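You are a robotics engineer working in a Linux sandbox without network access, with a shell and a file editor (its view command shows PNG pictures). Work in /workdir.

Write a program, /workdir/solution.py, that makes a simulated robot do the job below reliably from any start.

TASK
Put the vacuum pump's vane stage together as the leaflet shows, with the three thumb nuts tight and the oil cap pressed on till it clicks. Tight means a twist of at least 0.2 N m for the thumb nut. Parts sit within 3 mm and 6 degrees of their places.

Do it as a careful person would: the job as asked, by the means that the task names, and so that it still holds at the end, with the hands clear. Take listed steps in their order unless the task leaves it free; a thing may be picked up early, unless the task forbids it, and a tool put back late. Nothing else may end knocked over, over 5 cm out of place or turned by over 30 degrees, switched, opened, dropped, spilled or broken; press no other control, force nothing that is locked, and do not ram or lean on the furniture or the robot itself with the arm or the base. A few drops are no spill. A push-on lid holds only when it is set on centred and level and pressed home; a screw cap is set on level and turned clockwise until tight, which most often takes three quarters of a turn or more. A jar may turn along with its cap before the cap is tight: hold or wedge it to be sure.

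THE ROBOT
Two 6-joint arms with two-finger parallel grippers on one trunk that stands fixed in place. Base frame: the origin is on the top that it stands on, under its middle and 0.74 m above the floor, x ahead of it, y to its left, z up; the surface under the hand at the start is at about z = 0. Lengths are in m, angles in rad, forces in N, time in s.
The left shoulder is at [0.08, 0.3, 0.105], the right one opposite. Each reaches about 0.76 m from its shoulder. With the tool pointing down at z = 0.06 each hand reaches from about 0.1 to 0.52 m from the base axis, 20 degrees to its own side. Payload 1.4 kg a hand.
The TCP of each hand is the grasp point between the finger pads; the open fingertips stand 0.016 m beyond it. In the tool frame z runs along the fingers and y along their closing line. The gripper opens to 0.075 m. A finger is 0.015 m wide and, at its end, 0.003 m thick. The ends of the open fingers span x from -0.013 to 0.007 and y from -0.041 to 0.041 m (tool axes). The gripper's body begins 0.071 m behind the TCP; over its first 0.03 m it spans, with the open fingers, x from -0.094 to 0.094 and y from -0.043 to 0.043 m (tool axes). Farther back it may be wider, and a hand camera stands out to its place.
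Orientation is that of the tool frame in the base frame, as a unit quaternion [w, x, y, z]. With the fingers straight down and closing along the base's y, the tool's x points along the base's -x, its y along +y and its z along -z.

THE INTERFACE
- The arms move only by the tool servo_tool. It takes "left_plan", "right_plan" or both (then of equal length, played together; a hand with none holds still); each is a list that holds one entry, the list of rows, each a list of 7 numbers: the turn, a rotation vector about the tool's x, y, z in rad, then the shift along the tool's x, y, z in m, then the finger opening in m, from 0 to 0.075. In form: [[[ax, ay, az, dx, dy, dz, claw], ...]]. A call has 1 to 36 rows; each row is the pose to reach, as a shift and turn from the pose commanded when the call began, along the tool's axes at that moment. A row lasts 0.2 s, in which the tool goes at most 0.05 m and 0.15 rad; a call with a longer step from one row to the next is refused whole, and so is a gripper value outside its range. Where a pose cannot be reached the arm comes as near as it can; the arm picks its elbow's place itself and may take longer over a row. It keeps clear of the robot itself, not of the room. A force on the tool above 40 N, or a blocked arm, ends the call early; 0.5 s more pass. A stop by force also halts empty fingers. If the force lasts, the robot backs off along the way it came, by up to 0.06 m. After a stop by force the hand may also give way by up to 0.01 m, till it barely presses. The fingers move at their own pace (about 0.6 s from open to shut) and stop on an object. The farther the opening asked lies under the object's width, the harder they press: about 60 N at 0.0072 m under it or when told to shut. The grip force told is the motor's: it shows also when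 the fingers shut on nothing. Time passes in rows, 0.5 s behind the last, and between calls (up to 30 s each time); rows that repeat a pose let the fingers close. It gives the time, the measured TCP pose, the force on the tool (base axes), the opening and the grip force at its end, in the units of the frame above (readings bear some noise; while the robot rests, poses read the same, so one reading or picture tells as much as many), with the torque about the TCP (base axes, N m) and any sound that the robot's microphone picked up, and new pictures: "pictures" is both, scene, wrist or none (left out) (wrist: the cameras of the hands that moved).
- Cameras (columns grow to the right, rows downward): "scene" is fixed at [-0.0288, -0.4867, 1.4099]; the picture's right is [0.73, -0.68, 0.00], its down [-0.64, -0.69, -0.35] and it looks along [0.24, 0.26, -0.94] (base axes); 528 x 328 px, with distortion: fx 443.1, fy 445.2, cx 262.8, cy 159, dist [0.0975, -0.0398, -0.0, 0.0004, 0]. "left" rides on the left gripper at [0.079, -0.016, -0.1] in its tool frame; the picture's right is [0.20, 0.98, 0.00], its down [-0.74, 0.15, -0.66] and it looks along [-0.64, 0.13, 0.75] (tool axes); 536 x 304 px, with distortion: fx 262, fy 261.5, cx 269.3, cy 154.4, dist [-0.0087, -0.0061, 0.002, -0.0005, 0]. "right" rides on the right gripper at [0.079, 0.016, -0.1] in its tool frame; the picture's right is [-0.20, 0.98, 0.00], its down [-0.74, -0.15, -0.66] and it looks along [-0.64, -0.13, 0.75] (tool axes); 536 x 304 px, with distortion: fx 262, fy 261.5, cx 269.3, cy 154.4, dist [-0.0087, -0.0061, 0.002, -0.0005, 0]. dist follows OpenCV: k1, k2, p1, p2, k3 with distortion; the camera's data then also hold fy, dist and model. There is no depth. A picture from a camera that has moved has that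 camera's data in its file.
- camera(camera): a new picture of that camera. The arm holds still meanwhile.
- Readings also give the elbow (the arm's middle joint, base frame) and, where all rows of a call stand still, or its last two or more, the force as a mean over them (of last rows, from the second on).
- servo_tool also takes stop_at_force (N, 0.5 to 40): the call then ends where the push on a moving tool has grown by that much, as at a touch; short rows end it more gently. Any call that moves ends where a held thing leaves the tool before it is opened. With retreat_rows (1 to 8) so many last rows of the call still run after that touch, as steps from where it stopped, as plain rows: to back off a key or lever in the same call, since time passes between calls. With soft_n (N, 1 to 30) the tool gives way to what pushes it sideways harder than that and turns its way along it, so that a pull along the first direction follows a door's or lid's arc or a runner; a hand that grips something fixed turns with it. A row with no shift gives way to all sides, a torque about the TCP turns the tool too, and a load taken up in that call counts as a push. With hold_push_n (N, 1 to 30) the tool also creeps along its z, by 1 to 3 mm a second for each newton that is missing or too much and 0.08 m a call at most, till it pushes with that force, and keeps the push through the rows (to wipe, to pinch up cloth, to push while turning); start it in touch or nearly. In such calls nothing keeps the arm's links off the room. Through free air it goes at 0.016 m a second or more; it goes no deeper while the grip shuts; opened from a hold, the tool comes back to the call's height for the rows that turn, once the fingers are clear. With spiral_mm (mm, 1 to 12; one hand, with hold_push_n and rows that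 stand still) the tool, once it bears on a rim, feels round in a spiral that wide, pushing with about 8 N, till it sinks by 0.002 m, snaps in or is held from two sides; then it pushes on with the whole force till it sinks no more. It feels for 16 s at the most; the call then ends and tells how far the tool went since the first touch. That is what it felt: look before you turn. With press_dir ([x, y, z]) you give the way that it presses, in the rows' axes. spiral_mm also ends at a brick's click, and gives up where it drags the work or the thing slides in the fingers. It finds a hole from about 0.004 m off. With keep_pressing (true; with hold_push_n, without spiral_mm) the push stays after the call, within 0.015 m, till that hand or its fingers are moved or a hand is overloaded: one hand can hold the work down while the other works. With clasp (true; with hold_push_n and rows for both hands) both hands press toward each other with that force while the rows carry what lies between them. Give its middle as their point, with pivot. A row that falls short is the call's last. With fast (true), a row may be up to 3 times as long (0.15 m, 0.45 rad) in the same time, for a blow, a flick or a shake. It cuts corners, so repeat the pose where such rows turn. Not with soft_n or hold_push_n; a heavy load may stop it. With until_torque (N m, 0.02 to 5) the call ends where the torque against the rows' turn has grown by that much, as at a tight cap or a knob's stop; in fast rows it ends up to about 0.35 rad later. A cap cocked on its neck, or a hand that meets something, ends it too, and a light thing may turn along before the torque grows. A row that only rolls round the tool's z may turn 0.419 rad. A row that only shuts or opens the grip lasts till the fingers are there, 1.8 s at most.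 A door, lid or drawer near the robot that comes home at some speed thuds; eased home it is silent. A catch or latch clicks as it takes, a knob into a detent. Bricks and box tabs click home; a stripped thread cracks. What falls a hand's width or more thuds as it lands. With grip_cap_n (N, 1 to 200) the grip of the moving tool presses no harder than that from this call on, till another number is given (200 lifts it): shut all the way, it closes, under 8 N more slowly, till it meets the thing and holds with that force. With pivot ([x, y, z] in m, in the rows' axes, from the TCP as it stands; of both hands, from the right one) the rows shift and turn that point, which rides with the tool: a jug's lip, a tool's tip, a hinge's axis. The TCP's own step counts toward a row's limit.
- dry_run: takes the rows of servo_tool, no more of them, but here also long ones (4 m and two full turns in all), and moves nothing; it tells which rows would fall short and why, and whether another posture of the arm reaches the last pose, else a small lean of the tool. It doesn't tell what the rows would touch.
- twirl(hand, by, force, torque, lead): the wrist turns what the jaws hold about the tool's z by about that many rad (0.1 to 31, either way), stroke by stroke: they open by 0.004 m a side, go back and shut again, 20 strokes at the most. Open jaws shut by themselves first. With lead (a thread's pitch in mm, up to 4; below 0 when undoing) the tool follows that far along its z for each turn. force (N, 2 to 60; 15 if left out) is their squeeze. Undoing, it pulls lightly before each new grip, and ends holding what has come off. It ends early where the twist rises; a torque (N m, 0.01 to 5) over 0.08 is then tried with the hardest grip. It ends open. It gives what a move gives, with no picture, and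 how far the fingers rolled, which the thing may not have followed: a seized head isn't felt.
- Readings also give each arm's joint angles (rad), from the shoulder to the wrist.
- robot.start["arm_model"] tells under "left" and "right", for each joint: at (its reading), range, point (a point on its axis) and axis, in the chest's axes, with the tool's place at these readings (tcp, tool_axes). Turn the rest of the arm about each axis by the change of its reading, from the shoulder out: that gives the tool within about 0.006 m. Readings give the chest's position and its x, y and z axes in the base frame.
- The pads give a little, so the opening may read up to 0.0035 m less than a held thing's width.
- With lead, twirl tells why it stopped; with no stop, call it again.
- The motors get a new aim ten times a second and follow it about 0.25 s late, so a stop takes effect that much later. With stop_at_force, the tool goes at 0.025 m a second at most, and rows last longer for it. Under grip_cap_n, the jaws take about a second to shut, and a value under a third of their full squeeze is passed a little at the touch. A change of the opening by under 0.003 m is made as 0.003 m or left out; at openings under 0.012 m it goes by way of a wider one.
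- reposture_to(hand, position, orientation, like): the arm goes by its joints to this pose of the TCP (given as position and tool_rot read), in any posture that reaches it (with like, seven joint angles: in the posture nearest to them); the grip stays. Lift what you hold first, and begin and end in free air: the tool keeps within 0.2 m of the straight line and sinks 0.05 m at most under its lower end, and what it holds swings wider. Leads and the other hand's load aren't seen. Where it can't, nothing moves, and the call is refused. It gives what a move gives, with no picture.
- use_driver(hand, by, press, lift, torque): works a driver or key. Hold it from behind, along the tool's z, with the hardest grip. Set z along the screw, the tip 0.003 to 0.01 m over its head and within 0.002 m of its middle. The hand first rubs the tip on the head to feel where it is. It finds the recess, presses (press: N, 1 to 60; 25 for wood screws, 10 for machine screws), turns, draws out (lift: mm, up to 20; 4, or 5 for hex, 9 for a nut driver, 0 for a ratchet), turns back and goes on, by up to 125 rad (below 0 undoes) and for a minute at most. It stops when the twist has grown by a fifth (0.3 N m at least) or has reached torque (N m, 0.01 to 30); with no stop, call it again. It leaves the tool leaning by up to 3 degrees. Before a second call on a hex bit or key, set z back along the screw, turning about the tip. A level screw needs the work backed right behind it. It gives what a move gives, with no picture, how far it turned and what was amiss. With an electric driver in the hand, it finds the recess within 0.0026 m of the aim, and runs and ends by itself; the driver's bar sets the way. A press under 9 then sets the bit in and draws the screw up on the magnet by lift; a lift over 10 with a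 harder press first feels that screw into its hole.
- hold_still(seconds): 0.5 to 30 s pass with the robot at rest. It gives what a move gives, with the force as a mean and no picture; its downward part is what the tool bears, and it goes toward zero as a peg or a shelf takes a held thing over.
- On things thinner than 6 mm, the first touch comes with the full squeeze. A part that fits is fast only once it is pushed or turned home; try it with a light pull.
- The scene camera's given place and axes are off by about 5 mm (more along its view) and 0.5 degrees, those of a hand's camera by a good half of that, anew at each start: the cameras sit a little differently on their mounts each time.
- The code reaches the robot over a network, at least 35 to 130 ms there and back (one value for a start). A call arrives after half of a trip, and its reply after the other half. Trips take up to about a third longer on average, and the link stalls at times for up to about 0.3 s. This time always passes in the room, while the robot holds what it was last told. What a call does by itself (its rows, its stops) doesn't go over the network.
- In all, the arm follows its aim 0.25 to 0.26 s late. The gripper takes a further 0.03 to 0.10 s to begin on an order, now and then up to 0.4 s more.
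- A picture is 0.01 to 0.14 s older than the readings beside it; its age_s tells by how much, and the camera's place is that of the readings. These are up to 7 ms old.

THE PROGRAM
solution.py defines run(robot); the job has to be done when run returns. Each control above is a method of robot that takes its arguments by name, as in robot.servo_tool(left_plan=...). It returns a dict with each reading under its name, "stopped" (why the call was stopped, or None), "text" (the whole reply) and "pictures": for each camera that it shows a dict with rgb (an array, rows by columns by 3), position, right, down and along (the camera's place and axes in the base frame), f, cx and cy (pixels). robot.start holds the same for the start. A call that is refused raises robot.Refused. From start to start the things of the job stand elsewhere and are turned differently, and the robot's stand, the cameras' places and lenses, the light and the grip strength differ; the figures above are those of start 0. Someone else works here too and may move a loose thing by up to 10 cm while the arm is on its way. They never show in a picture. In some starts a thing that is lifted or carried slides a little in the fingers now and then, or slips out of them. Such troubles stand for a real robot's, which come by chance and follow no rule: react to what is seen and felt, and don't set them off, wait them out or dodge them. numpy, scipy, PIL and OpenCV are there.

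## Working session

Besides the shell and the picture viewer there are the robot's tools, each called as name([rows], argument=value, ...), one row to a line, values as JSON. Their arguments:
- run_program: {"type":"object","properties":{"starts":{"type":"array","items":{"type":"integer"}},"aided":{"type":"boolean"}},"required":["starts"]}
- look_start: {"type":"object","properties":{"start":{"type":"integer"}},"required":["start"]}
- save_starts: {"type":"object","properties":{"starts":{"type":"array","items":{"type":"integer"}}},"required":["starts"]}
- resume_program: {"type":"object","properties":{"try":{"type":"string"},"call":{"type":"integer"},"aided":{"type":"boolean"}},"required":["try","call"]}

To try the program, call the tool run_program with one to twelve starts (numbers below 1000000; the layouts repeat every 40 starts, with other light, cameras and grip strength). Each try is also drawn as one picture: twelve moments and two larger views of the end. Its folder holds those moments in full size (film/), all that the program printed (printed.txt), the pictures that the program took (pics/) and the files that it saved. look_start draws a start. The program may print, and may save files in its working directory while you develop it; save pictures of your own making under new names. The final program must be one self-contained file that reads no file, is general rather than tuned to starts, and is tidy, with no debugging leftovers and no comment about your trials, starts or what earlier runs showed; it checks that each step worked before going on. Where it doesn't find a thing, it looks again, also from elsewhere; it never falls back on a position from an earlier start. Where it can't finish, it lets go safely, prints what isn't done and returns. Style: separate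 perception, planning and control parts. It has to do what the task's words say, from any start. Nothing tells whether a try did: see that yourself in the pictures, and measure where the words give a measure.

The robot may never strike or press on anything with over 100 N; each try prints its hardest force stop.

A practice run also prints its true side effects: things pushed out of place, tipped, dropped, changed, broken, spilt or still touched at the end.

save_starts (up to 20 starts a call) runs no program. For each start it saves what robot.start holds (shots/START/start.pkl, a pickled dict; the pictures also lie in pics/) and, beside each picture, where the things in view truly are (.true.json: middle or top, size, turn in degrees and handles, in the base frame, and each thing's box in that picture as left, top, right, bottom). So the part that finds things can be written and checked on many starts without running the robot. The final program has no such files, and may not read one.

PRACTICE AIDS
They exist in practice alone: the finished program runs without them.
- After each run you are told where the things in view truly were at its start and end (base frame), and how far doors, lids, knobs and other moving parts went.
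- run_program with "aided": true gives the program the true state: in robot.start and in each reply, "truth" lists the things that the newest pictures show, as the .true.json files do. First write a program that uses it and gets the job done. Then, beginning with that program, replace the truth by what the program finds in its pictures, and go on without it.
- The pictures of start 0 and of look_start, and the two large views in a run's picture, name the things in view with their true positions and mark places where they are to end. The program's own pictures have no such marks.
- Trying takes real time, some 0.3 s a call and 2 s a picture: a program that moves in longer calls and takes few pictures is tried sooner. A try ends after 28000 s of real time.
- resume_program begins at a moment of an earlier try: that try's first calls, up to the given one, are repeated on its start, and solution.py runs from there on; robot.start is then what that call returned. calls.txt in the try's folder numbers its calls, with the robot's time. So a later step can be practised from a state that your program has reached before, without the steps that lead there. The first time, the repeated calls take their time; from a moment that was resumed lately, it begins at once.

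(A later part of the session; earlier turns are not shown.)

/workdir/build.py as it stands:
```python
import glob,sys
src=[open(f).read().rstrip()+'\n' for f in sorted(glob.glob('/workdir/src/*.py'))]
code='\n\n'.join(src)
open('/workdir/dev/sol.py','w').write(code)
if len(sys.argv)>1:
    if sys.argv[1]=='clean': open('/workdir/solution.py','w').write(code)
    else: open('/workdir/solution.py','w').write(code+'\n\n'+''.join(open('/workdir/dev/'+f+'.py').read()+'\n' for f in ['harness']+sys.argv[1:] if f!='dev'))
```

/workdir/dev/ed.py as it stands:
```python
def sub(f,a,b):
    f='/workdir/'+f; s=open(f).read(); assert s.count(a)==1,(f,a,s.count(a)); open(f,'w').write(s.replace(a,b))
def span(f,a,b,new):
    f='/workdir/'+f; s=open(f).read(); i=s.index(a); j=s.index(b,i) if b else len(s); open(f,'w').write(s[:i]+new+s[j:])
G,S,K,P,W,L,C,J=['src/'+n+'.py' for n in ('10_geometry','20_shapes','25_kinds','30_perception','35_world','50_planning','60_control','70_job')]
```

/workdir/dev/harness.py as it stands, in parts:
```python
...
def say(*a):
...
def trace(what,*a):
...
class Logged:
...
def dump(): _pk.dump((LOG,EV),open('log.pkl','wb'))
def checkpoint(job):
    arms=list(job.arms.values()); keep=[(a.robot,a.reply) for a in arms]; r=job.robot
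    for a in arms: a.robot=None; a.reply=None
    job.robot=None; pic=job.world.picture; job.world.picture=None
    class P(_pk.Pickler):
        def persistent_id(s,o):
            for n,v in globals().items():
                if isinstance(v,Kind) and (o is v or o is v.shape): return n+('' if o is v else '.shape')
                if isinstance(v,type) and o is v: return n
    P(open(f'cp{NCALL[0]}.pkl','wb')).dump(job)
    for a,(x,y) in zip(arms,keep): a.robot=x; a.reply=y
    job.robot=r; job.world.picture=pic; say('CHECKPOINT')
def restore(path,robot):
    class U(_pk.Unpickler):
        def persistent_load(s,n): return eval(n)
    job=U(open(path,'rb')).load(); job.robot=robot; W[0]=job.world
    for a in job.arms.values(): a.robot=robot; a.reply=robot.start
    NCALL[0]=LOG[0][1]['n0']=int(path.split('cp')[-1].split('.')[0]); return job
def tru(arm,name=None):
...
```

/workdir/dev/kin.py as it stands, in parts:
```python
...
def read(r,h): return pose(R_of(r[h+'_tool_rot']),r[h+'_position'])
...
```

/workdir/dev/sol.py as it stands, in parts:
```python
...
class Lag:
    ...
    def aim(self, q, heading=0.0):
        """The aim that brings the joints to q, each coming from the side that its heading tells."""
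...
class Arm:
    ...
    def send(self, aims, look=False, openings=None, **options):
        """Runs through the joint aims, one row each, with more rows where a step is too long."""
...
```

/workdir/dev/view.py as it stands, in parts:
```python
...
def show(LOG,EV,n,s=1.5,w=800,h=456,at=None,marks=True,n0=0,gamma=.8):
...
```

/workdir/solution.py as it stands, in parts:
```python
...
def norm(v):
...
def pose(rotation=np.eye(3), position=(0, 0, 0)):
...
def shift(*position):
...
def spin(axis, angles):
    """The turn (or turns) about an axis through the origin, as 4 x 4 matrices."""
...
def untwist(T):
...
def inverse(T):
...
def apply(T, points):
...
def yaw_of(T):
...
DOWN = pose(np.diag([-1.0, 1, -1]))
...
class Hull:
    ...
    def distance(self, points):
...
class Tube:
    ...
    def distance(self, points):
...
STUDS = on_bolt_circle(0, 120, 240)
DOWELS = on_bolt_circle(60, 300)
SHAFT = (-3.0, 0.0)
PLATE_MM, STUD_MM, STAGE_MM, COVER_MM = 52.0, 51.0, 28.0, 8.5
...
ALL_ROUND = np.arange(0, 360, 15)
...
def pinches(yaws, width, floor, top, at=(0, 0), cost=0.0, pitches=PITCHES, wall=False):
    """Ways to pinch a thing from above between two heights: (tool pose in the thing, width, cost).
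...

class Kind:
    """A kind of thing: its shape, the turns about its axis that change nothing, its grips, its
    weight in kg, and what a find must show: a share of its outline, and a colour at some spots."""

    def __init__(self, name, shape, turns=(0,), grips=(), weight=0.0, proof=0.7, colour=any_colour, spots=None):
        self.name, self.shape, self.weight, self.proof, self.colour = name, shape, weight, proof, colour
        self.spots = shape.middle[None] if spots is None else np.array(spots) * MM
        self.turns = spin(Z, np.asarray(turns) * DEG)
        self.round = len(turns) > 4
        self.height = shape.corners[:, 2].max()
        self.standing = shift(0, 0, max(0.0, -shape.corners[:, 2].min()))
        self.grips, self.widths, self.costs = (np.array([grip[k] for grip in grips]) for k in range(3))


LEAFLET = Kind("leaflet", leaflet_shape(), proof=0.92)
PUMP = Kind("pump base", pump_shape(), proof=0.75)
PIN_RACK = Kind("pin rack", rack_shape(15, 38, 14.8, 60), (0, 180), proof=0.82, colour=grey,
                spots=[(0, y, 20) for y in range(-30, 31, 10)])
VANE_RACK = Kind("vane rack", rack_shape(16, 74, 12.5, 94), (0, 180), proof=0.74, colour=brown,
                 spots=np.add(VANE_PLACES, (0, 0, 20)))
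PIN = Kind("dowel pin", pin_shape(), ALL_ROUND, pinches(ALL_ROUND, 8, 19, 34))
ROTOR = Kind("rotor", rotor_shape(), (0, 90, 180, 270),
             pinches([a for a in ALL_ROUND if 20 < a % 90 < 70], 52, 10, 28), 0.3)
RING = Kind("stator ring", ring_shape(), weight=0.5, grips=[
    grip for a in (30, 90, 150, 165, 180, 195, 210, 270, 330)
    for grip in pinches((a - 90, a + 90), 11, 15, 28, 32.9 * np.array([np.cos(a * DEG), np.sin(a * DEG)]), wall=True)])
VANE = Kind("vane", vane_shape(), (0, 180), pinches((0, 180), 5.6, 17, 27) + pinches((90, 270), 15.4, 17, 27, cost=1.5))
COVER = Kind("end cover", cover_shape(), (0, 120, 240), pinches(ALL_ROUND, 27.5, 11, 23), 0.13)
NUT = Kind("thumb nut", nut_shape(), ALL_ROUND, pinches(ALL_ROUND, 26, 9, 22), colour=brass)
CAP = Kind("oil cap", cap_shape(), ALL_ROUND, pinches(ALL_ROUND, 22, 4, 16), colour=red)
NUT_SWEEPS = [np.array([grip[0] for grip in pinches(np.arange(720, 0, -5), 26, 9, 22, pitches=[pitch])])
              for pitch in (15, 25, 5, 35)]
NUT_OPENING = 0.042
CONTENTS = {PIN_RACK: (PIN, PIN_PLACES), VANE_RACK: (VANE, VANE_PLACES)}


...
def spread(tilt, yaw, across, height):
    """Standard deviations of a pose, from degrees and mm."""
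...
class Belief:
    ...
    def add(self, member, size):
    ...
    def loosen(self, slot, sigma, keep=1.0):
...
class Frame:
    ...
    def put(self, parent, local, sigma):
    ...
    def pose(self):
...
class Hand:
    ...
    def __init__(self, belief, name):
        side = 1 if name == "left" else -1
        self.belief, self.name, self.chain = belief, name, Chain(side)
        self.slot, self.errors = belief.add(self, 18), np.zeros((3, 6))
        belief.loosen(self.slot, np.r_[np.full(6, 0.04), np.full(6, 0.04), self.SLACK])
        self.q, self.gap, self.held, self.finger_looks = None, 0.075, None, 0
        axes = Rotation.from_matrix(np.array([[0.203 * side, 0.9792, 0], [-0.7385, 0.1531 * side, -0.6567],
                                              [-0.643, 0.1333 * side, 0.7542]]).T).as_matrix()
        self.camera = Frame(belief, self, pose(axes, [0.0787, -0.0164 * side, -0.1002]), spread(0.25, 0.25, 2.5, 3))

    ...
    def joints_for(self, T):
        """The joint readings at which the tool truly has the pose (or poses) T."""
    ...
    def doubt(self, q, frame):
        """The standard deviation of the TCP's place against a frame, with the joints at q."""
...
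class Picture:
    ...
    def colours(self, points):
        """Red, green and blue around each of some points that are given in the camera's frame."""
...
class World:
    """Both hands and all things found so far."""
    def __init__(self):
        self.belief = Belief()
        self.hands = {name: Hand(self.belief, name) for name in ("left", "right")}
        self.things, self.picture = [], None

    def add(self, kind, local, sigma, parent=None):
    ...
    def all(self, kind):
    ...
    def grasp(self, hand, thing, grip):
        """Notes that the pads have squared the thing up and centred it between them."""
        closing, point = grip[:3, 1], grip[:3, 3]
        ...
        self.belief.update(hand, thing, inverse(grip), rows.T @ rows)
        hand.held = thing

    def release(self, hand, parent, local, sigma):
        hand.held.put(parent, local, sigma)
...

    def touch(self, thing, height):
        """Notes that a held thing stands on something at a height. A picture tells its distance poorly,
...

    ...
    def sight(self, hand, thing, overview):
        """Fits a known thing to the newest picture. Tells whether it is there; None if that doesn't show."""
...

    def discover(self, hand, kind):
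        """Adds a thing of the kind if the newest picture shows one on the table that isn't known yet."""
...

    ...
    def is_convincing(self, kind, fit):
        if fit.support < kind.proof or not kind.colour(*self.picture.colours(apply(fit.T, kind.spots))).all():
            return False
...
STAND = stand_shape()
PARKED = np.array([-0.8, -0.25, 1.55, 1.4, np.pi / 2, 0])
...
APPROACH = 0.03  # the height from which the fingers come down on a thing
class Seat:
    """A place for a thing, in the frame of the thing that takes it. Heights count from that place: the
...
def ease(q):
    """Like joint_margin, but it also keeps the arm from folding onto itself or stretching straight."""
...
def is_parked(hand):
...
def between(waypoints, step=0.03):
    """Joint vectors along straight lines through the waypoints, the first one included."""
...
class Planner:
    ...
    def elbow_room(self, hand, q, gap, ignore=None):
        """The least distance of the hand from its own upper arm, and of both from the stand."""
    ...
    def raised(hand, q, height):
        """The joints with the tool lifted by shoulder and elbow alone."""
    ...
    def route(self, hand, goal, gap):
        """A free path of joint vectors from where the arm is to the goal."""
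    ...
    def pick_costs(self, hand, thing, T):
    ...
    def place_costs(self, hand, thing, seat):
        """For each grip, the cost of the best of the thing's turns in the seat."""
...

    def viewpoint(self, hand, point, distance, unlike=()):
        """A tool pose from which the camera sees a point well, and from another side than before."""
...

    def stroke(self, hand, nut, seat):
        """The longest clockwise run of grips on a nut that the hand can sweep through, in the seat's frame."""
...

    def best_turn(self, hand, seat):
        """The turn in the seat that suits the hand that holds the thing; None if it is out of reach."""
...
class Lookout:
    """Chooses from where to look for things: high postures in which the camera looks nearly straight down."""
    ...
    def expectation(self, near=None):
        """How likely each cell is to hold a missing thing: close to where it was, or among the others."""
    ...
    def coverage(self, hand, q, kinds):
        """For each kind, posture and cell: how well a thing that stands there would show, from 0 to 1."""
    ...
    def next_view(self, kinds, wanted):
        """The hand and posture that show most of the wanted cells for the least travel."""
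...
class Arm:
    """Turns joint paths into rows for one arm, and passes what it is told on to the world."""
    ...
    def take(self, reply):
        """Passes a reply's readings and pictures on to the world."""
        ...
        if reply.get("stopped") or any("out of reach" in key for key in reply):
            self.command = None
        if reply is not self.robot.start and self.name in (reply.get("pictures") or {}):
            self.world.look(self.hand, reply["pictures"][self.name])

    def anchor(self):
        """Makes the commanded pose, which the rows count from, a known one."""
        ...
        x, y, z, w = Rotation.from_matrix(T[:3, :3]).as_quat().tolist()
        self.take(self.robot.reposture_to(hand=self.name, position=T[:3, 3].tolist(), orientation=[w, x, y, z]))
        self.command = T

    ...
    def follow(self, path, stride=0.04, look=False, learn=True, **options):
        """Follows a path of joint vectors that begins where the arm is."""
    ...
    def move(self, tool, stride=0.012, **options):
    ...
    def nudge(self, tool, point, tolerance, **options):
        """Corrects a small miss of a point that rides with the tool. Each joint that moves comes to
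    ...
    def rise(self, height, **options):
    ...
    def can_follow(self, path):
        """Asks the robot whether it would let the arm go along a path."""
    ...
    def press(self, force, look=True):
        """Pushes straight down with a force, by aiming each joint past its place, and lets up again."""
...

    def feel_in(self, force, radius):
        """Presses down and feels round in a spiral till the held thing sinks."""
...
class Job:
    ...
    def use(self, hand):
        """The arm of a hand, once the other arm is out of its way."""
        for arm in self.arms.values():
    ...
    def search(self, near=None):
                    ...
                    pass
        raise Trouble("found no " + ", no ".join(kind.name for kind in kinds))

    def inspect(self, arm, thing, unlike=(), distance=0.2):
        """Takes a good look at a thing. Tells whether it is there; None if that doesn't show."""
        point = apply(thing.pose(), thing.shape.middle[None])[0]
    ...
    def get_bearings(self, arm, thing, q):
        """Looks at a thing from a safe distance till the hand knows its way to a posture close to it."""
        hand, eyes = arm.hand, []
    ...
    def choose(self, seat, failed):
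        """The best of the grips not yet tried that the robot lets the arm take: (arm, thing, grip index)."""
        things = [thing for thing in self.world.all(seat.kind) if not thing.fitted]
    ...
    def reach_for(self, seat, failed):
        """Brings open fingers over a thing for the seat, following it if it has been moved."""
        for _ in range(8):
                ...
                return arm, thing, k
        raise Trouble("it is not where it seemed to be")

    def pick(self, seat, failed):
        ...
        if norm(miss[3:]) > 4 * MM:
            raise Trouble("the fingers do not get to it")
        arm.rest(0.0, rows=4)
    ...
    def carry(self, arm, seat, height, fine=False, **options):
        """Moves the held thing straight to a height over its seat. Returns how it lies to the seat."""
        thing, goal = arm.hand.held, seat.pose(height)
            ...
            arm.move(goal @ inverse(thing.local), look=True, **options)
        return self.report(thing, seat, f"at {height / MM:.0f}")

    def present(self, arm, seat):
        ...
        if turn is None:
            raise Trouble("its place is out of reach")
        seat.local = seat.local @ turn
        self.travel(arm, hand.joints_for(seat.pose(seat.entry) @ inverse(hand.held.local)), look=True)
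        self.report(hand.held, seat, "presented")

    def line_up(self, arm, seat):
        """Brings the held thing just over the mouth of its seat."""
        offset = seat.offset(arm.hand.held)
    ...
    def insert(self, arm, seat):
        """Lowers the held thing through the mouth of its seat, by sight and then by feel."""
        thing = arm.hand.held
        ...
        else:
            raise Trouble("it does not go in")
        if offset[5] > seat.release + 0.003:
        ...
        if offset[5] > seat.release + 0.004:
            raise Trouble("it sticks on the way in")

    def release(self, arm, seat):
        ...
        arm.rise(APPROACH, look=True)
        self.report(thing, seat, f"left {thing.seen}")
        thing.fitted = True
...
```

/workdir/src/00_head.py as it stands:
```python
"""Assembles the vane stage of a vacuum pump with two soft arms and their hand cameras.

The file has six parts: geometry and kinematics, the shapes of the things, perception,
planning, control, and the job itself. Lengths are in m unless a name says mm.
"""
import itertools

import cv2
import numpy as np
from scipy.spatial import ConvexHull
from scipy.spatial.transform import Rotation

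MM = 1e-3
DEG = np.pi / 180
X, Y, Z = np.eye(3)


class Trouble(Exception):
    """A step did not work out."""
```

```bash
cd /workdir/dev && cp -r ../src ../src_bak1 && python - <<'E'
from ed import *
# kinds
span(K,'class Kind:','    def __init__(self, name','''class Kind:
    """A kind of thing: its shape, the turns about its axis that change nothing, its grips, its weight
    in kg, the places on top where to press it, and what a find must show: a share of its outline,
    and a colour at some spots."""

''')
sub(K,'''weight=0.0, proof=0.7, colour=any_colour, spots=None):''','''weight=0.0, crowns=((0, 0),), proof=0.7,
                 colour=any_colour, spots=None):''')
sub(K,'''        self.standing =''','''        self.crowns = np.array([(x * MM, y * MM, self.height) for x, y in crowns])
        self.standing =''')
sub(K,'''52, 10, 28), 0.3)''','''52, 10, 28), 0.3, [(11, 11), (-11, -11)])''')
sub(K,'''weight=0.5, grips=[''','''weight=0.5, crowns=[(30, 17), (0, 34), (-34, 0), (0, -34), (30, -17)], grips=[''')
sub(K,'''17, 27, cost=1.5))''','''17, 27, cost=1.5),
            colour=brown, spots=[(0, 0, 27)])''')
sub(K,'''NUT_OPENING = 0.042
''','''NUT_OPENING = 0.042
FINGERTIPS = np.array([grip[0] for grip in pinches(ALL_ROUND, 0, 0, 0, pitches=(0, 10, 20, 30))])
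''')
# world
sub(W,'''        hand.held = thing

''','''        hand.held, hand.held_gap = thing, hand.gap

''')
sub(W,'''    def touch(self''','''    def lose(self, thing):
        """Forgets a thing that is no longer where it was, but for where to begin looking."""
        self.things.remove(thing)
        self.lost_near = thing.pose()[:3, 3] * [1, 1, 0]
        if isinstance(thing.parent, Hand):
            thing.parent.held = None

    def touch(self''')
sub(W,'''self.things, self.picture = [], None''','''self.things, self.picture, self.lost_near = [], None, None''')
sub(W,'''    def discover(self''','''    def shows_colour(self, kind, T):
        """Whether the newest picture has the colour of a kind where it should, at the pose T in the camera."""
        return kind.colour(*self.picture.colours(apply(T, kind.spots))).all()

    def discover(self''')
sub(W,'''not kind.colour(*self.picture.colours(apply(fit.T, kind.spots))).all():''','''not self.shows_colour(kind, fit.T):''')
sub(P,'''self.q, self.gap, self.held, self.finger_looks = None, 0.075, None, 0''','''self.q, self.gap, self.held, self.held_gap, self.finger_looks = None, 0.075, None, 0.0, 0''')
# control
sub(C,'''            self.command = None
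        if reply is not''','''            self.command = None
        if self.hand.held is not None and (self.hand.gap < 0.5 * self.hand.held_gap or "left the tool" in str(reply["stopped"])):
            self.world.lose(self.hand.held)
            raise Trouble("it slipped out of the fingers")
        if reply is not''')
sub(C,'''        self.take(self.robot.reposture_to(hand=self.name, position=T[:3, 3].tolist(), orientation=[w, x, y, z]))
''','''        with contextlib.suppress(self.robot.Refused):
            self.take(self.robot.reposture_to(hand=self.name, position=T[:3, 3].tolist(), orientation=[w, x, y, z]))
''')
sub('src/00_head.py','import itertools','import contextlib\nimport itertools')
# planning
sub(L,'''    def viewpoint(self''','''    def spare_seat(self, thing, seat):
        """A free place on the table that the thing can be brought to, and from which it can go to its seat."""
        kind, hands = thing.kind, self.world.hands.values()
        places = np.mgrid[0.2:0.48:0.03, -0.5:0.51:0.03, 0:1].reshape(3, -1).T
        for shape, T in [(STAND, np.eye(4))] + [(t.shape, t.pose()) for t in self.world.things if t is not thing]:
            places = places[shape.distance(apply(inverse(T), places + 0.003 * Z)) > kind.shape.radius + 0.03]
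        places = places[np.argsort(norm(places - thing.pose()[:3, 3]) + norm(places - seat.pose()[:3, 3]))]
        onward, options = [self.place_costs(hand, thing, seat) for hand in hands], []
        for place in places[:60:2]:
            spare = Seat(kind, None, shift(place) @ spin(Z, self.random.uniform(0, 2 * np.pi)))
            cost = min((self.pick_costs(hand, thing, spare.pose()) + rest).min() for hand, rest in zip(hands, onward))
            options.append((cost, spare))
        for cost, spare in sorted(options, key=lambda option: option[0]):
            held = isinstance(thing.parent, Hand)
            if np.isfinite(cost) and (self.best_turn(thing.parent, spare) is not None if held else self.grips([thing], spare)):
                return spare
        raise Trouble("there is no way to grip it")

    def fingertips_on(self, hand, thing):
        """The pose in the thing at which the shut fingertips touch the highest place of its top."""
        crown = thing.kind.crowns[apply(thing.pose(), thing.kind.crowns)[:, 2].argmax()]
        cost = self.cost(hand, thing.pose() @ shift(crown + 0.002 * Z) @ FINGERTIPS, (0, APPROACH), 0.0, thing, -0.002)
        if np.isinf(cost.min()):
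            raise Trouble("the fingertips cannot get on top of it")
        return shift(crown) @ FINGERTIPS[(cost + abs(FINGERTIPS[:, 2, 0])).argmin()]

    def viewpoint(self''')
E
cat > /workdir/src/70_job.py <<'E'
# ======================================================================================
# The job
# ======================================================================================

PARTS = {PIN: 2, ROTOR: 1, RING: 1, VANE: 4, COVER: 1, NUT: 3, CAP: 1}
ON_THE_TABLE = {PUMP: 1, LEAFLET: 1, RING: 1, COVER: 1, VANE_RACK: 1, PIN_RACK: 1, ROTOR: 1, NUT: 3, CAP: 1}
PUSH_FIT = 27.0  # N, enough for the tightest dowel or cap
TIGHT = 0.35  # N m, well over what the nuts need
HOME = 0.002  # how far from its place a part may seem to be


class Job:
    def __init__(self, robot):
        self.world = World()
        self.planner = Planner(self.world)
        self.lookout = Lookout(self.world, self.planner)
        self.arms = {name: Arm(robot, self.world, hand) for name, hand in self.world.hands.items()}
        self.to_do = dict(PARTS)

    # ---- the steps of the leaflet

    def seats(self):
        def at(x, y, z):
            return shift(x * MM, y * MM, z * MM)
        pump, = self.world.all(PUMP)
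        for x, y in DOWELS:
            yield Seat(PIN, pump, at(x, y, -12), mouth=12, push=PUSH_FIT)
        yield Seat(ROTOR, pump, at(*SHAFT, 0), mouth=24.5)
        yield Seat(RING, pump, at(0, 0, 0), mouth=STUD_MM, release=14)
        for quarter in spin(Z, np.arange(4) * np.pi / 2):
            yield Seat(VANE, self.world.all(ROTOR)[0], quarter @ at(18.5, 0, 0), mouth=STAGE_MM, release=13)
        yield Seat(COVER, pump, at(0, 0, STAGE_MM), mouth=STUD_MM - STAGE_MM)
        for x, y in STUDS:
            yield Seat(NUT, pump, at(x, y, STAGE_MM + COVER_MM), mouth=14.5, release=7.5)
        yield Seat(CAP, self.world.all(COVER)[0], at(0, 0, 23.2), mouth=8, push=PUSH_FIT)

    def assemble(self):
        self.survey()
        for seat in self.seats():
            self.complete(seat)

    def complete(self, seat):
        failed = set()
        thing = self.persist(seat, lambda: self.fill(seat, failed))
        if seat.kind is NUT:
            self.persist(seat, lambda: self.screw_down(thing, seat))
        self.to_do[seat.kind] -= 1

    def persist(self, seat, step):
        """Repeats a step till it has worked, and backs off after each failure."""
        for attempt in range(8):
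            try:
                if attempt:
                    self.back_off(seat)
                return step()
            except Trouble as trouble:
                print(f"{seat.kind.name}: {trouble}")
                trace("TROUBLE", trouble)
        raise Trouble(f"gave up on the {seat.kind.name}")

    def fill(self, seat, failed):
        """Brings a part home in its seat, by way of a free place on the table if one grip won't do."""
        self.search(PARTS)
        if not self.options(seat, failed):
            self.set_down(*self.pick(self.planner.spare_seat(self.loose(seat)[0], seat), set()), seat)
            failed.clear()
        arm, thing = self.pick(seat, failed)
        self.present(arm, seat)
        self.insert(arm, seat)
        self.release(arm, seat)
        self.check(arm, thing, seat)
        thing.fitted = True
        return thing

    def back_off(self, seat):
        """Gets the hands clear of the work, and puts down what they hold."""
        for arm in self.arms.values():
            if not is_parked(arm.hand):
                if arm.hand.held is None and arm.is_gripping():
                    arm.open_by(0.007)
                for _ in range(2):
                    with contextlib.suppress(Trouble):
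                        arm.rise(APPROACH, learn=False)
                if arm.hand.held is not None:
                    self.set_down(arm, arm.hand.held, seat)

    def finish(self):
        """Lets go, takes both hands away, and tells what is left undone."""
        for arm in self.arms.values():
            with contextlib.suppress(Trouble):
                if arm.hand.held is not None:
                    self.back_off(None)
                if not is_parked(arm.hand):
                    self.travel(arm, PARKED)
        undone = ", ".join(f"{count} x {kind.name}" for kind, count in self.to_do.items() if count)
        print(f"Not done: {undone}." if undone else "The vane stage is together, the nuts are tight and the cap is on.")

    # ---- getting about

    def travel(self, arm, goal, opening=None, look=False):
        path = self.planner.route(arm.hand, goal, max(arm.hand.gap, opening or 0))
        if opening is not None:
            arm.opening = opening
        arm.follow(path, look=look)

    def use(self, hand):
        """The arm of a hand, once the other arm is out of its way."""
        for arm in self.arms.values():
            if arm.hand is not hand and not is_parked(arm.hand):
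                self.travel(arm, PARKED)
        return self.arms[hand.name]

    def close_in(self, arm, frame, grip, tolerance):
        """Brings the tool to a pose in a frame, checking by sight."""
        for _ in range(7):
            miss = untwist(inverse(arm.hand.pose()) @ frame.pose() @ grip)
            trace("at grip", miss[:3] / DEG, miss[3:] / MM)
            if norm(miss[3:]) < tolerance:
                return
            tool = frame.pose() @ grip
            arm.nudge(tool, tool[:3, 3], spread(1.5, 1.5, 1, 1), look=True)
        if norm(miss[3:]) > tolerance + 0.0025:
            raise Trouble("the fingers do not get to it")

    # ---- finding things

    def survey(self):
        for arm in self.arms.values():
            arm.follow(between([arm.hand.q, self.planner.raised(arm.hand, arm.hand.q, 0.1), PARKED]), look=True)
        self.search(ON_THE_TABLE)

    def search(self, wanted):
        """Looks the table over, view by view, till so many things of each kind are known."""
        def missing():
            return [kind for kind, count in wanted.items() if len(self.world.all(kind)) < count]
        unseen = {kind: 1.0 for kind in missing()}
        for view in range(26):
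            kinds = [kind for kind in missing() if kind is not LEAFLET or view < 8]
            if not kinds:
                return
            likely = self.lookout.expectation(self.world.lost_near)
            hand, posture = self.lookout.next_view(kinds, [likely * unseen[kind] for kind in kinds])
            self.travel(self.use(hand), posture, 0.0, look=True)
            for kind, shown in zip(kinds, self.lookout.coverage(hand, hand.q[None], kinds)):
                unseen[kind] = unseen[kind] * (1 - 0.8 * shown[0])
                while kind in missing() and self.world.discover(hand, kind):
                    pass
        raise Trouble("found no " + ", no ".join(kind.name for kind in kinds))

    def inspect(self, arm, thing, unlike=(), distance=0.2):
        """Takes a good look at a thing. Tells whether it is there; None if that doesn't show."""
        point = apply(thing.pose(), thing.shape.middle[None])[0]
        tool = self.planner.viewpoint(arm.hand, point, distance + 0.6 * thing.shape.radius, unlike)
        if tool is None:
            return None
        self.travel(arm, arm.hand.joints_for(tool), 0.075, look=True)
        return thing.seen

    def get_bearings(self, arm, thing, q):
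        """Looks at a thing from a safe distance till the hand knows its way to a posture close to it."""
        hand, eyes = arm.hand, []
        while len(eyes) < 3 and hand.doubt(q, thing) > 4.5 * MM:
            trace("doubt", thing.name, hand.doubt(q, thing) / MM)
            self.inspect(arm, thing, eyes, 0.2 if eyes else 0.23)
            eyes.append(hand.camera.pose()[:3, 3])

    # ---- picking up

    def loose(self, seat):
        """The parts that may go to a seat: the one that is amiss in it, else all that are not fitted."""
        things = [thing for thing in self.world.all(seat.kind) if not thing.fitted]
        return [thing for thing in things if thing.parent is seat.parent is not None] or things

    def options(self, seat, failed):
        return [option for option in self.planner.grips(self.loose(seat), seat)[:60] if option not in failed]

    def choose(self, seat, failed):
        """The best of the grips not yet tried that the robot lets the arm take: (arm, thing, grip index)."""
        for thing, hand, k in self.options(seat, failed):
            tool = thing.pose() @ thing.kind.grips[k]
            way_down = hand.joints_for(np.array([shift(0, 0, z) @ tool for z in (APPROACH, 0.015, 0)]))
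            if self.planner.elbow_room(hand, way_down, 0.03).min() > 0.04 or self.use(hand).can_follow(
                    np.r_[self.planner.route(hand, way_down[0], 0.03), way_down]):
                return self.use(hand), thing, k
            failed.add((thing, hand, k))
        raise Trouble("no grip on it is left to try")

    def reach_for(self, seat, failed):
        """Brings open fingers over a thing for the seat, following it if it has been moved."""
        for _ in range(8):
            arm, thing, k = self.choose(seat, failed)
            hand, before, grip = arm.hand, thing.pose(), thing.kind.grips[k]
            trace("grip", thing.name, hand.name, "yaw", round(yaw_of(before @ grip @ DOWN) / DEG), "pitch", round(np.arcsin(-grip[2, 0]) / DEG), thing.kind.widths[k])
            if seat.parent is not None:
                over_seat = hand.joints_for(seat.pose(seat.entry) @ thing.kind.turns @ grip)
                self.get_bearings(arm, seat.parent, over_seat[ease(over_seat).argmax()])
            self.get_bearings(arm, thing, hand.joints_for(before @ grip))
            if norm(thing.pose()[:3, 3] - before[:3, 3]) > 0.008:
                continue
            self.travel(arm, hand.joints_for(shift(0, 0, APPROACH) @ thing.pose() @ grip),
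                        min(thing.kind.widths[k] + 0.016, 0.075), look=True)
            if not thing.seen and not self.inspect(arm, thing):
                trace("MOVED", thing.name)
                self.world.lose(thing)
                self.search(PARTS)
            elif norm(thing.pose()[:3, 3] - before[:3, 3]) < 0.008 and norm(hand.pose()[:3, 3] - before[:3, 3]) < 0.1:
                return arm, thing, k
        raise Trouble("it is not where it seemed to be")

    def pick(self, seat, failed):
        arm, thing, k = self.reach_for(seat, failed)
        hand, grip = arm.hand, thing.kind.grips[k]
        failed.add((thing, hand, k))
        self.close_in(arm, thing, grip, 1.6 * MM)
        arm.shut_on(thing.kind.widths[k])
        self.world.grasp(hand, thing, grip)
        arm.rise(APPROACH, look=True)
        trace("in hand", (untwist(thing.local @ grip) / np.repeat([DEG, MM], 3)))
        return arm, thing

    # ---- putting in

    def carry(self, arm, seat, height, fine=False, **options):
        """Moves the held thing straight to a height over its seat. Returns how it lies to the seat."""
        thing, goal = arm.hand.held, seat.pose(height)
        if thing.kind.round:
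            goal = goal @ spin(Z, yaw_of(inverse(goal) @ thing.pose()))
        if fine:
            turn = min(1.5, 0.035 / thing.shape.radius)
            arm.nudge(goal @ inverse(thing.local), thing.pose()[:3, 3], spread(turn, turn, 0.7, 1.5), look=True)
        else:
            arm.move(goal @ inverse(thing.local), look=True, **options)
        return self.report(thing, seat, f"at {height / MM:.0f}")

    def present(self, arm, seat):
        hand = arm.hand
        turn = self.planner.best_turn(hand, seat)
        if turn is None:
            raise Trouble("its place is out of reach")
        seat.local = seat.local @ turn
        self.travel(arm, hand.joints_for(seat.pose(seat.entry) @ inverse(hand.held.local)), look=True)
        self.report(hand.held, seat, "presented")

    def line_up(self, arm, seat):
        """Brings the held thing just over the mouth of its seat."""
        offset = seat.offset(arm.hand.held)
        for _ in range(5):
            if offset[5] < seat.mouth + MM:
                arm.rise(seat.mouth + 0.006 - offset[5])
            offset = self.carry(arm, seat, seat.mouth + (0.004 if norm(offset[3:5]) < 0.006 else 0.01), fine=True)
            if norm(offset[3:5]) < 0.8 * MM and abs(offset[2]) * arm.hand.held.shape.radius < 0.6 * MM:
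                return

    def insert(self, arm, seat):
        """Lowers the held thing through the mouth of its seat, by sight and then by feel."""
        thing = arm.hand.held
        for _ in range(4):
            self.line_up(arm, seat)
            offset = self.carry(arm, seat, max(seat.mouth - 0.007, seat.release - 0.002), learn=False)
            if offset[5] > seat.mouth - 0.004:
                arm.feel_in(8, 0.004)
                offset = self.report(thing, seat, "spiral")
            if offset[5] < seat.mouth - 0.004:
                break
            self.world.touch(thing, seat.pose(seat.mouth)[2, 3])
        else:
            raise Trouble("it does not go in")
        if offset[5] > seat.release + 0.003:
            offset = self.carry(arm, seat, seat.release, learn=False)
        if seat.push or offset[5] > seat.release + 0.003:
            arm.press(seat.push or 12)
            offset = self.report(thing, seat, "pressed")
        if offset[5] > seat.release + 0.004:
            raise Trouble("it sticks on the way in")

    def release(self, arm, seat):
        """Lets go, and looks where the thing has come to rest. All but a nut slide on down."""
        thing, rest = arm.hand.held, seat.release * (1 if seat.kind is NUT else 0.25)
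        self.world.release(arm.hand, seat.parent, seat.local @ shift(0, 0, rest), spread(1, 1, 0.6, 1 + seat.release / MM / 3))
        arm.open_by(0.007)
        arm.rise(APPROACH, look=True)
        self.report(thing, seat, f"left {thing.seen}")

    def set_down(self, arm, thing, seat):
        """Stands the held thing on a free place of the table, for another grip."""
        spare = self.planner.spare_seat(thing, seat)
        self.present(arm, spare)
        self.line_up(arm, spare)
        self.carry(arm, spare, -0.002, learn=False)
        T = thing.pose()
        self.world.release(arm.hand, None, shift(*T[:2, 3], 0) @ spin(Z, yaw_of(T)), spread(0.05, 3, 2, 0.2))
        arm.open_by(0.012)
        arm.rise(APPROACH, look=True)

    def check(self, arm, thing, seat):
        """Makes sure that a thing is in its seat, and presses it home if it stands proud."""
        hand = arm.hand
        if thing.kind is VANE and not thing.seen:  # once home, it shows only as a brown patch in its slot
            thing.put(seat.parent, seat.local, spread(1, 1, 0.6, 0.5))
            thing.seen = self.world.shows_colour(VANE, inverse(hand.camera.pose()) @ thing.pose())
        if not (thing.seen or self.inspect(arm, thing) or self.inspect(arm, thing, [hand.camera.pose()[:3, 3]])):
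            self.world.lose(thing)
            raise Trouble("it is not in its place")
        offset = seat.offset(thing)
        if norm(offset[3:5]) > 1.5 * HOME or norm(offset[:3]) > 5 * DEG:
            raise Trouble("it sits askew")
        if thing.kind is not NUT and offset[5] > HOME and self.tamp(arm, thing, seat) > HOME:
            raise Trouble("it does not go home")

    def tamp(self, arm, thing, seat):
        """Presses on a thing with the shut fingertips. Returns the height over the seat at which they feel it."""
        hand = arm.hand
        tips = self.planner.fingertips_on(hand, thing)
        self.travel(arm, hand.joints_for(shift(0, 0, APPROACH) @ thing.pose() @ tips), 0.0, look=True)
        self.close_in(arm, thing, shift(0, 0, 0.004) @ tips, 1.5 * MM)
        arm.move(seat.pose() @ tips, learn=False)
        arm.press(seat.push or 10)
        height = (hand.pose() - seat.pose() @ tips)[2, 3]
        trace("tamped", height / MM)
        thing.put(seat.parent, seat.local @ shift(0, 0, max(height, 0.0)), spread(1, 1, 0.6, 1))
        arm.rise(APPROACH, look=True)
        return height

    # ---- the nuts

    def screw_down(self, nut, seat):
        """Turns a nut clockwise, stroke by stroke, till it is down and twice withstands the torque."""
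        hand, grips = self.planner.stroke(nut, seat)
        arm, stops = self.use(hand), 0
        self.get_bearings(arm, seat.parent, hand.joints_for(seat.pose() @ grips[0]))
        self.travel(arm, hand.joints_for(seat.pose(APPROACH) @ grips[0]), NUT_OPENING, look=True)
        for _ in range(3000 // (5 * len(grips)) + 3):
            self.close_in(arm, seat, grips[0], 2.5 * MM)
            arm.shut_on(NUT.widths[0])
            path = np.r_[[hand.q], hand.joints_for(seat.pose() @ grips[1:])]
            stops = stops + 1 if arm.twist_along(path, TIGHT) else 0
            arm.rest(NUT_OPENING, rows=3)
            self.world.belief.loosen(nut.slot, spread(0, 0, 0, 0.7))
            reached = norm(path - hand.q).argmin()
            arm.follow(np.r_[[hand.q], path[reached:0:-1], [hand.joints_for(seat.pose() @ grips[0])]], look=True)
            offset = self.report(nut, seat, f"stroke {reached} {stops}")
            if stops > 1 and offset[5] < HOME:
                arm.rise(APPROACH)
                return
        raise Trouble("it does not come tight")

    def report(self, thing, seat, what):
        e = seat.offset(thing)
        trace(what, (e[:3] / DEG).round(1), (e[3:] / MM).round(1))
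        return e


def run(robot):
    job = Job(robot)
    try:
        job.assemble()
    except (Trouble, robot.Refused) as trouble:
        print(trouble)
    job.finish()
E
cd /workdir/dev && python - <<'E'
from ed import *
span(L,'    def stroke(self','    def best_turn','''    def stroke(self, nut, seat):
        """A hand, and a long clockwise run of grips on a nut that it can sweep through, in the seat's frame."""
        options = []
        for grips, hand in itertools.product(NUT_SWEEPS, self.world.hands.values()):
            free = self.cost(hand, seat.pose() @ grips, (0, APPROACH), NUT_OPENING, nut, 0.003) < 2.5
            run = max(np.split(grips, np.flatnonzero(~free)), key=len)[1:]
            options.append((hand, run[max(0, len(run) - 36) // 2:][:36]))
        hand, run = max(options, key=lambda option: min(len(option[1]), 30) - is_parked(option[0]))
        if len(run) < 6:
            raise Trouble("the fingers have no room to turn it")
        return hand, run

''')
sub(C,'''    def feel_in(''','''    def twist_along(self, path, torque):
        """Turns what the fingers hold along a path. Tells whether that ended at the torque."""
        self.follow(path, learn=False, until_torque=torque)
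        return "torque" in str(self.reply["stopped"])

    def is_gripping(self):
        return self.opening == 0 and self.hand.gap > 0.002

    def shut_on(self, width):
        self.rest(0.0, rows=4)
        trace("gap", self.hand.gap / MM, width / MM)
        if abs(self.hand.gap + MM - width) > 3 * MM:
            raise Trouble("the fingers missed it")

    def open_by(self, width):
        self.rest(min(self.hand.gap + width, 0.075), rows=3)

    def feel_in(''')
sub(L,'''        onward, options = [self.place_costs(hand, thing, seat) for hand in hands], []''','''        onward, options = [self.place_costs(hand, thing, seat) if seat else 0.0 for hand in hands], []''')
sub(L,'''norm(places - thing.pose()[:3, 3]) + norm(places - seat.pose()[:3, 3]))]''','''norm(places - thing.pose()[:3, 3]) + norm(places - (seat or thing).pose()[:3, 3]))]''')
s=open('harness.py').read()
s=s.replace("    job.robot=None; pic","    pic").replace("keep=[(a.robot,a.reply) for a in arms]; r=job.robot","keep=[(a.robot,a.reply) for a in arms]").replace("job.robot=r; job.world","job.world").replace("job.robot=robot; W[0]","W[0]")
s+='''
def dev_run(robot,resume=None,first=None):
    robot=Logged(robot)
    job=restore(resume,robot) if resume else Job(robot); W[0]=job.world
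    try:
        if resume:
            job.world.lost_near=getattr(job.world,'lost_near',None)
            for h in job.world.hands.values(): h.held_gap=getattr(h,'held_gap',0)
            if not hasattr(job,'to_do'): job.to_do={k:n-sum(t.fitted for t in job.world.all(k)) for k,n in PARTS.items()}
        else: job.survey(); checkpoint(job)
        if first: first(job)
        skip={k:PARTS[k]-n for k,n in job.to_do.items()}
        for seat in job.seats():
            if skip[seat.kind]: skip[seat.kind]-=1; continue
            job.complete(seat); say('DONE',seat.kind.name); checkpoint(job); dump()
    except Exception: say(_tb.format_exc()); print(_tb.format_exc()[-150:])
    try:
        job.finish()
        if 'truth' in robot.start: robot.camera(camera='scene')
    except Exception: say(_tb.format_exc()); print(_tb.format_exc()[-150:])
    dump()
'''
open('harness.py','w').write(s)
open('full.py','w').write('run=dev_run\n')
open('res.py','w').write("def run(robot): dev_run(robot,'/workdir/runs/020_start0/cp175.pkl')\n")
E
cd /workdir && python build.py res && python -m pyflakes solution.py 2>/dev/null | head
```

```text
(no output)
```

resume_program(try="runs/020_start0", call=175, aided=true)

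```text
start 0: the program ran to its end; ended at 1306 s after 333 calls; force stops 0; side effects: none; picture: runs/024_start0/film.png
truly, at the start (base frame, m): dowel pin middle [0.38, 0.232, 0.021], turned -90.0 degrees; dowel pin middle [0.38, 0.188, 0.021], turned -90.0 degrees; slotted rotor middle [0.307, 0.085, 0.014], turned -87.0 degrees; stator ring middle [0.161, -0.043, 0.014], turned 159.0 degrees; end cover middle [0.434, -0.377, 0.016], turned -132.0 degrees; thumb nut middle [0.445, -0.273, 0.011], turned 52.0 degrees; thumb nut middle [0.501, -0.162, 0.011], turned -115.0 degrees; thumb nut middle [0.164, -0.349, 0.011], turned 84.0 degrees; oil cap middle [0.344, 0.317, 0.008], turned 164.0 degrees; leaflet middle [0.643, -0.269, 0.133], turned -90.0 degrees; oil can middle [0.66, 0.4, 0.093], turned -75.0 degrees
truly, at the end (base frame, m): stator ring middle [0.309, -0.1, 0.066], turned -90.0 degrees; end cover middle [0.31, -0.1, 0.096], turned -90.0 degrees; thumb nut middle [0.277, -0.059, 0.099], turned 101.0 degrees; thumb nut middle [0.347, -0.1, 0.099], turned 154.0 degrees; thumb nut middle [0.277, -0.141, 0.099], turned 78.0 degrees; oil cap middle [0.3, -0.1, 0.11], turned -16.0 degrees
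thumb nut: there is no free way for the arm
The vane stage is together, the nuts are tight and the cap is on.
```

```bash
cd /workdir && COLS=260 dev/tr 24 0 9999 | grep -v -e CHECK -e "at grip" -e "\] gap" | sed 's/  */ /g' | cut -c1-250
```

```text
[175] grip thumb nut right yaw 45 pitch 10 0.026000000000000002
[180] in hand [ 0.19 -1.35 0.65 -1.15 -0.05 1.42]
[181] presented [ 0.1 0.3 -0. ] [-1.3 -0.5 28.5]
[183] at 19 [ 0.1 0. -0. ] [ 0.2 0.1 19.5]
[184] at 8 [ 0.8 -0.7 0. ] [-0.4 -0.5 14.5]
[185] servo_tool right rows 2 t 423.8 gap 0.0245 F [1.2, 0.6, 3.0] M [0.09, 0.03, -0.01] stopped in row 2 (right hand): it sank and bears again, or is held from two sides; the commanded pose is now the measured one {'the right tool went since the fir
[185] spiral [-0. -0.9 -0. ] [1.3 0.7 6. ]
[188] left True [ 0.9 -1.5 0. ] [0.7 0.3 7.1]
[196] stroke 35 0 [ 1.2 -1.2 0. ] [0.4 0.3 6.8]
[202] stroke 35 0 [ 1.2 -1.2 0. ] [0.3 0.3 6.2]
[208] stroke 35 0 [ 1.1 -1.2 0. ] [0.3 0.3 5.6]
[214] stroke 35 0 [ 1. -1.2 0. ] [0.3 0.3 5. ]
[220] stroke 35 0 [ 1. -1.2 0. ] [0.3 0.3 4.3]
[226] stroke 35 0 [ 1. -1.1 0. ] [0.3 0.4 3.6]
[232] stroke 35 0 [ 1.1 -1.1 0. ] [0.3 0.4 2.9]
[238] stroke 35 0 [ 1.1 -1.1 0. ] [0.3 0.4 2.5]
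[244] stroke 35 0 [ 1.1 -1. -0. ] [0.3 0.4 2.1]
[250] stroke 35 0 [ 1.1 -1. 0. ] [0.3 0.5 1.2]
[256] stroke 35 0 [ 1.1 -1. 0. ] [0.3 0.5 0.4]
[262] stroke 35 0 [ 1.1 -1. -0. ] [0.3 0.5 0.1]
[265] servo_tool right rows 29 t 667.9 gap 0.0243 F [1.3, 0.6, 0.3] M [-0.05, 0.22, 0.08] stopped in row 29 (right hand): the torque grew by the amount asked; the commanded pose is now the measured one {'stopped in row 29 (right hand)': 'the torque g
[268] stroke 34 1 [ 1.1 -1. 0. ] [ 0.3 0.5 -0.5]
[271] servo_tool right rows 29 t 680.0 gap 0.025 F [0.3, 1.1, 0.5] M [-0.15, 0.41, -0.28] stopped in row 4 (right hand): the torque grew by the amount asked; the commanded pose is now the measured one {'stopped in row 4 (right hand)': 'the torque gre
[274] stroke 1 2 [ 1.1 -1. -0. ] [ 0.3 0.5 -0.6]
[275] DONE thumb nut
[275] grip thumb nut right yaw 30 pitch 10 0.026000000000000002
[280] in hand [ 0.14 -1.6 0.22 -1. -0.06 0.64]
[281] presented [-0.4 0.4 0. ] [-3.9 1.2 26.2]
[283] at 19 [-0.3 -0.1 0. ] [ 1.3 -0.3 17.5]
[284] at 19 [-0.1 0. -0. ] [ 0.9 0.1 17.6]
[285] at 19 [ 0. 0.2 -0. ] [ 0.4 0.5 17.6]
[286] at 8 [ 0.2 -0.4 -0. ] [0.6 0.3 6.9]
[288] left True [ 0.8 -2. -0. ] [0.1 0.1 7.9]
[296] stroke 35 0 [ 1.2 -1.1 -0. ] [0. 0.2 7.2]
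[302] stroke 35 0 [ 1.3 -0.9 0. ] [-0. 0.2 6.6]
[308] stroke 35 0 [ 1.3 -0.7 -0. ] [-0.1 0.2 5.9]
[314] stroke 35 0 [ 1.3 -0.6 -0. ] [-0.1 0.2 5.3]
[320] stroke 35 0 [ 1.4 -0.5 -0. ] [-0.1 0.3 4.7]
[326] stroke 35 0 [ 1.4 -0.4 -0. ] [-0.2 0.3 4.1]
[332] stroke 35 0 [ 1.4 -0.3 -0. ] [-0.2 0.3 3.4]
[338] stroke 35 0 [ 1.4 -0.3 0. ] [-0.2 0.3 2.9]
[344] stroke 35 0 [ 1.4 -0.3 0. ] [-0.2 0.3 2.6]
[350] stroke 35 0 [ 1.4 -0.3 0. ] [-0.2 0.3 2. ]
[356] stroke 35 0 [ 1.4 -0.2 0. ] [-0.2 0.3 1.4]
[362] stroke 35 0 [ 1.4 -0.2 0. ] [-0.2 0.3 0.7]
[365] servo_tool right rows 29 t 944.9 gap 0.0245 F [-1.1, 0.1, 0.2] M [-0.08, 0.15, -0.1] stopped in row 4 (right hand): the torque grew by the amount asked; the commanded pose is now the measured one {'stopped in row 4 (right hand)': 'the torque gr
[368] stroke 1 1 [ 1.4 -0.2 0. ] [-0.2 0.3 0.5]
[370] servo_tool right rows 29 t 952.6 gap 0.0242 F [-0.4, 0.3, 1.6] M [-0.08, 0.34, -0.24] stopped in row 7 (right hand): the torque grew by the amount asked; the commanded pose is now the measured one {'stopped in row 7 (right hand)': 'the torque g
[373] stroke 4 2 [ 1.4 -0.2 0. ] [-0.2 0.3 0.5]
[374] DONE thumb nut
[375] dry right hand would fall short: row 27 (row 27: joint 6 at its end (1 is at the shoulder); short by 0.006 m and 3.683 rad; another po
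[376] dry every row is in reach
[376] grip thumb nut right yaw 45 pitch -20 0.026000000000000002
[381] in hand [ 0.05 -2.95 0.1 0.61 -0. -1.52]
[381] TROUBLE there is no free way for the arm
[384] presented [ 1. -0.7 -0. ] [ 3.5 2.3 13.4]
[386] at 4 [ 0.4 -0.4 0. ] [0.6 0.6 1.9]
[387] at 4 [ 0.1 -0.6 0. ] [-0. -0.1 2.9]
[388] at -2 [ 0.5 -0.1 0. ] [-0.2 -0.6 1.4]
[390] grip thumb nut right yaw -37 pitch 10 0.026000000000000002
[395] in hand [ 0.18 -1.87 0.22 -1.07 -0.04 0.91]
[396] presented [-0.2 0.1 0. ] [ 0.6 -0.1 29. ]
[398] at 19 [0.1 0.1 0. ] [ 0.5 0.4 18.6]
[399] at 8 [ 0.4 -0.5 -0. ] [1.2 0.6 6.2]
[401] left True [ 0.9 -1.1 0. ] [-0.1 -0.1 8.2]
[409] stroke 35 0 [ 1.2 -0.5 -0. ] [-0. 0.1 7.2]
[415] stroke 35 0 [ 1.2 -0.4 -0. ] [-0.1 0.1 6.6]
[421] stroke 35 0 [ 1.2 -0.3 -0. ] [-0.1 0.1 6. ]
[427] stroke 35 0 [ 1.2 -0.3 0. ] [-0.1 0.1 5.3]
[433] stroke 35 0 [ 1.1 -0.2 0. ] [-0.1 0.1 4.7]
[439] stroke 35 0 [ 1.2 -0.2 -0. ] [-0.1 0.1 4.1]
[445] stroke 35 0 [ 1.2 -0.1 -0. ] [-0.2 0.1 3.5]
[451] stroke 35 0 [ 1.2 -0.1 -0. ] [-0.2 0.1 2.9]
[457] stroke 35 0 [1.2 0. 0. ] [-0.2 0.1 2.3]
[463] stroke 35 0 [ 1.2 0. -0. ] [-0.2 0.1 1.7]
[469] stroke 35 0 [1.2 0.1 0. ] [-0.2 0.2 1.1]
[475] stroke 35 0 [1.2 0.1 0. ] [-0.2 0.2 0.3]
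[478] servo_tool right rows 29 t 1242.2 gap 0.0246 F [-0.2, 0.3, 2.5] M [0.03, 0.16, -0.23] stopped in row 9 (right hand): the torque grew by the amount asked; the commanded pose is now the measured one {'stopped in row 9 (right hand)': 'the torque g
[481] stroke 7 1 [1.2 0.1 0. ] [-0.2 0.2 0.3]
[484] servo_tool right rows 29 t 1250.9 gap 0.0243 F [-1.2, 1.2, 0.3] M [-0.04, 0.1, -0.28] stopped in row 4 (right hand): the torque grew by the amount asked; the commanded pose is now the measured one {'stopped in row 4 (right hand)': 'the torque g
[487] stroke 1 2 [1.3 0.2 0. ] [-0.2 0.2 0.2]
[488] DONE thumb nut
[489] grip oil cap left yaw 90 pitch 20 0.022
[495] in hand [-0.17 4.34 -0.58 -3.88 0.01 1.97]
[496] presented [-0.6 -0.2 -0. ] [-1.9 -0.4 23. ]
[498] at 12 [-0.3 -0.1 0. ] [ 0.3 -1. 13.3]
[499] at 12 [-0.2 -0. 0. ] [ 0.2 -0.4 13.4]
[500] at 1 [0.4 0.4 0. ] [ 0.7 -1.4 6.4]
[501] servo_tool left rows 2 t 1291.6 gap 0.0206 F [-0.4, -0.1, 3.4] M [0.17, 0.03, 0.01] stopped in row 2 (left hand): it sank and bears again, or is held from two sides; the commanded pose is now the measured one {'the left tool went since the firs
[501] spiral [ 1.8 0.9 -0. ] [-0.1 2.3 -0.2]
[503] servo_tool left rows 10 t 1295.2 gap 0.0206 F [1.5, -2.0, 29.2] M [-0.04, 0.09, -0.05] {'heard': 'snap'}
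[504] pressed [-2.8 0.9 -0. ] [-0.2 2.2 -1.8]
[506] left True [0.1 0.1 0. ] [ 0.2 0.2 -1.7]
[506] DONE oil cap
[508] camera right rows 0 t None gap None F None M None {'taken': ''}
```

```bash
cd /workdir && cat > dev/e7.py <<'E'
def run(robot):
    robot=Logged(robot); job=restore('/workdir/runs/024_start0/cp488.pkl',robot); w=job.world
    try:
        pump=w.all(PUMP)[0]
        for (x,y),way in zip(STUDS,(1,1,-1)):
            seat=Seat(NUT,pump,shift(x*MM,y*MM,.0365),14.5,7.5)
            nut=min(w.all(NUT),key=lambda n:norm(seat.offset(n)[3:]))
            hand,grips=job.planner.stroke(nut,seat); arm=job.use(hand); g=grips[18]
            job.travel(arm,hand.joints_for(seat.pose(APPROACH)@g),NUT_OPENING,look=True)
            job.close_in(arm,seat,g,.002); arm.shut_on(.026)
            for k in range(0,12):
                q=hand.joints_for(seat.pose()@spin(Z,-way*k*1.0*DEG)@g); q0=hand.joints_for(seat.pose()@spin(Z,-way*(k-5)*1*DEG)@g)
                arm.send([arm.lag.aim(q,np.clip((q-q0)/.003,-1,1))]*4,look=True)
                miss=untwist(inverse(seat.pose()@g)@hand.pose()); say('END',k,miss[2]/DEG,arm.reply['right_ft_torque'],[t[2] for t in tru(arm,'nut') if abs(t[1][0]-300-x)<5 and abs(t[1][1]+100-y)<5])
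            arm.rest(NUT_OPENING,rows=3); arm.rise(.03,look=True)
        for k in range(0,4):
            q=hand.joints_for(seat.pose(.03)@spin(Z,-k*2.0*DEG)@g); q0=hand.joints_for(seat.pose(.03)@spin(Z,-(k-5)*1*DEG)@g)
            arm.send([arm.lag.aim(q,np.clip((q-q0)/.003,-1,1))]*4)
            miss=untwist(inverse(seat.pose()@g)@hand.pose()); say('FREE',2*k,miss[2]/DEG,arm.reply['right_ft_torque'])
        say(arm.lag.terms/MM)
    except Exception: say(_tb.format_exc()); print(_tb.format_exc()[-150:])
    dump()
E
python build.py e7; python dev/view.py 24:0 493 495 499 506 -s 4.5 -z 12 -c 2 -W 560 -H 420
```

```text
(no output)
```

resume_program(try="runs/024_start0", call=488, aided=true)

```text
start 0: the program ran to its end; ended at 1350 s after 57 calls; force stops 0; side effects: none; picture: runs/025_start0/film.png
truly, at the start (base frame, m): dowel pin middle [0.38, 0.232, 0.021], turned -90.0 degrees; dowel pin middle [0.38, 0.188, 0.021], turned -90.0 degrees; slotted rotor middle [0.307, 0.085, 0.014], turned -87.0 degrees; stator ring middle [0.161, -0.043, 0.014], turned 159.0 degrees; end cover middle [0.434, -0.377, 0.016], turned -132.0 degrees; thumb nut middle [0.445, -0.273, 0.011], turned 52.0 degrees; thumb nut middle [0.501, -0.162, 0.011], turned -115.0 degrees; thumb nut middle [0.164, -0.349, 0.011], turned 84.0 degrees; oil cap middle [0.344, 0.317, 0.008], turned 164.0 degrees; leaflet middle [0.643, -0.269, 0.133], turned -90.0 degrees; oil can middle [0.66, 0.4, 0.093], turned -75.0 degrees
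truly, at the end (base frame, m): stator ring middle [0.309, -0.1, 0.066], turned -90.0 degrees; end cover middle [0.31, -0.1, 0.096], turned -90.0 degrees; thumb nut middle [0.277, -0.059, 0.099], turned 97.0 degrees; thumb nut middle [0.347, -0.1, 0.099], turned 154.0 degrees; thumb nut middle [0.277, -0.141, 0.099], turned 90.0 degrees; oil cap middle [0.344, 0.317, 0.008], turned 164.0 degrees; leaflet middle [0.643, -0.269, 0.133], turned -90.0 degrees
```

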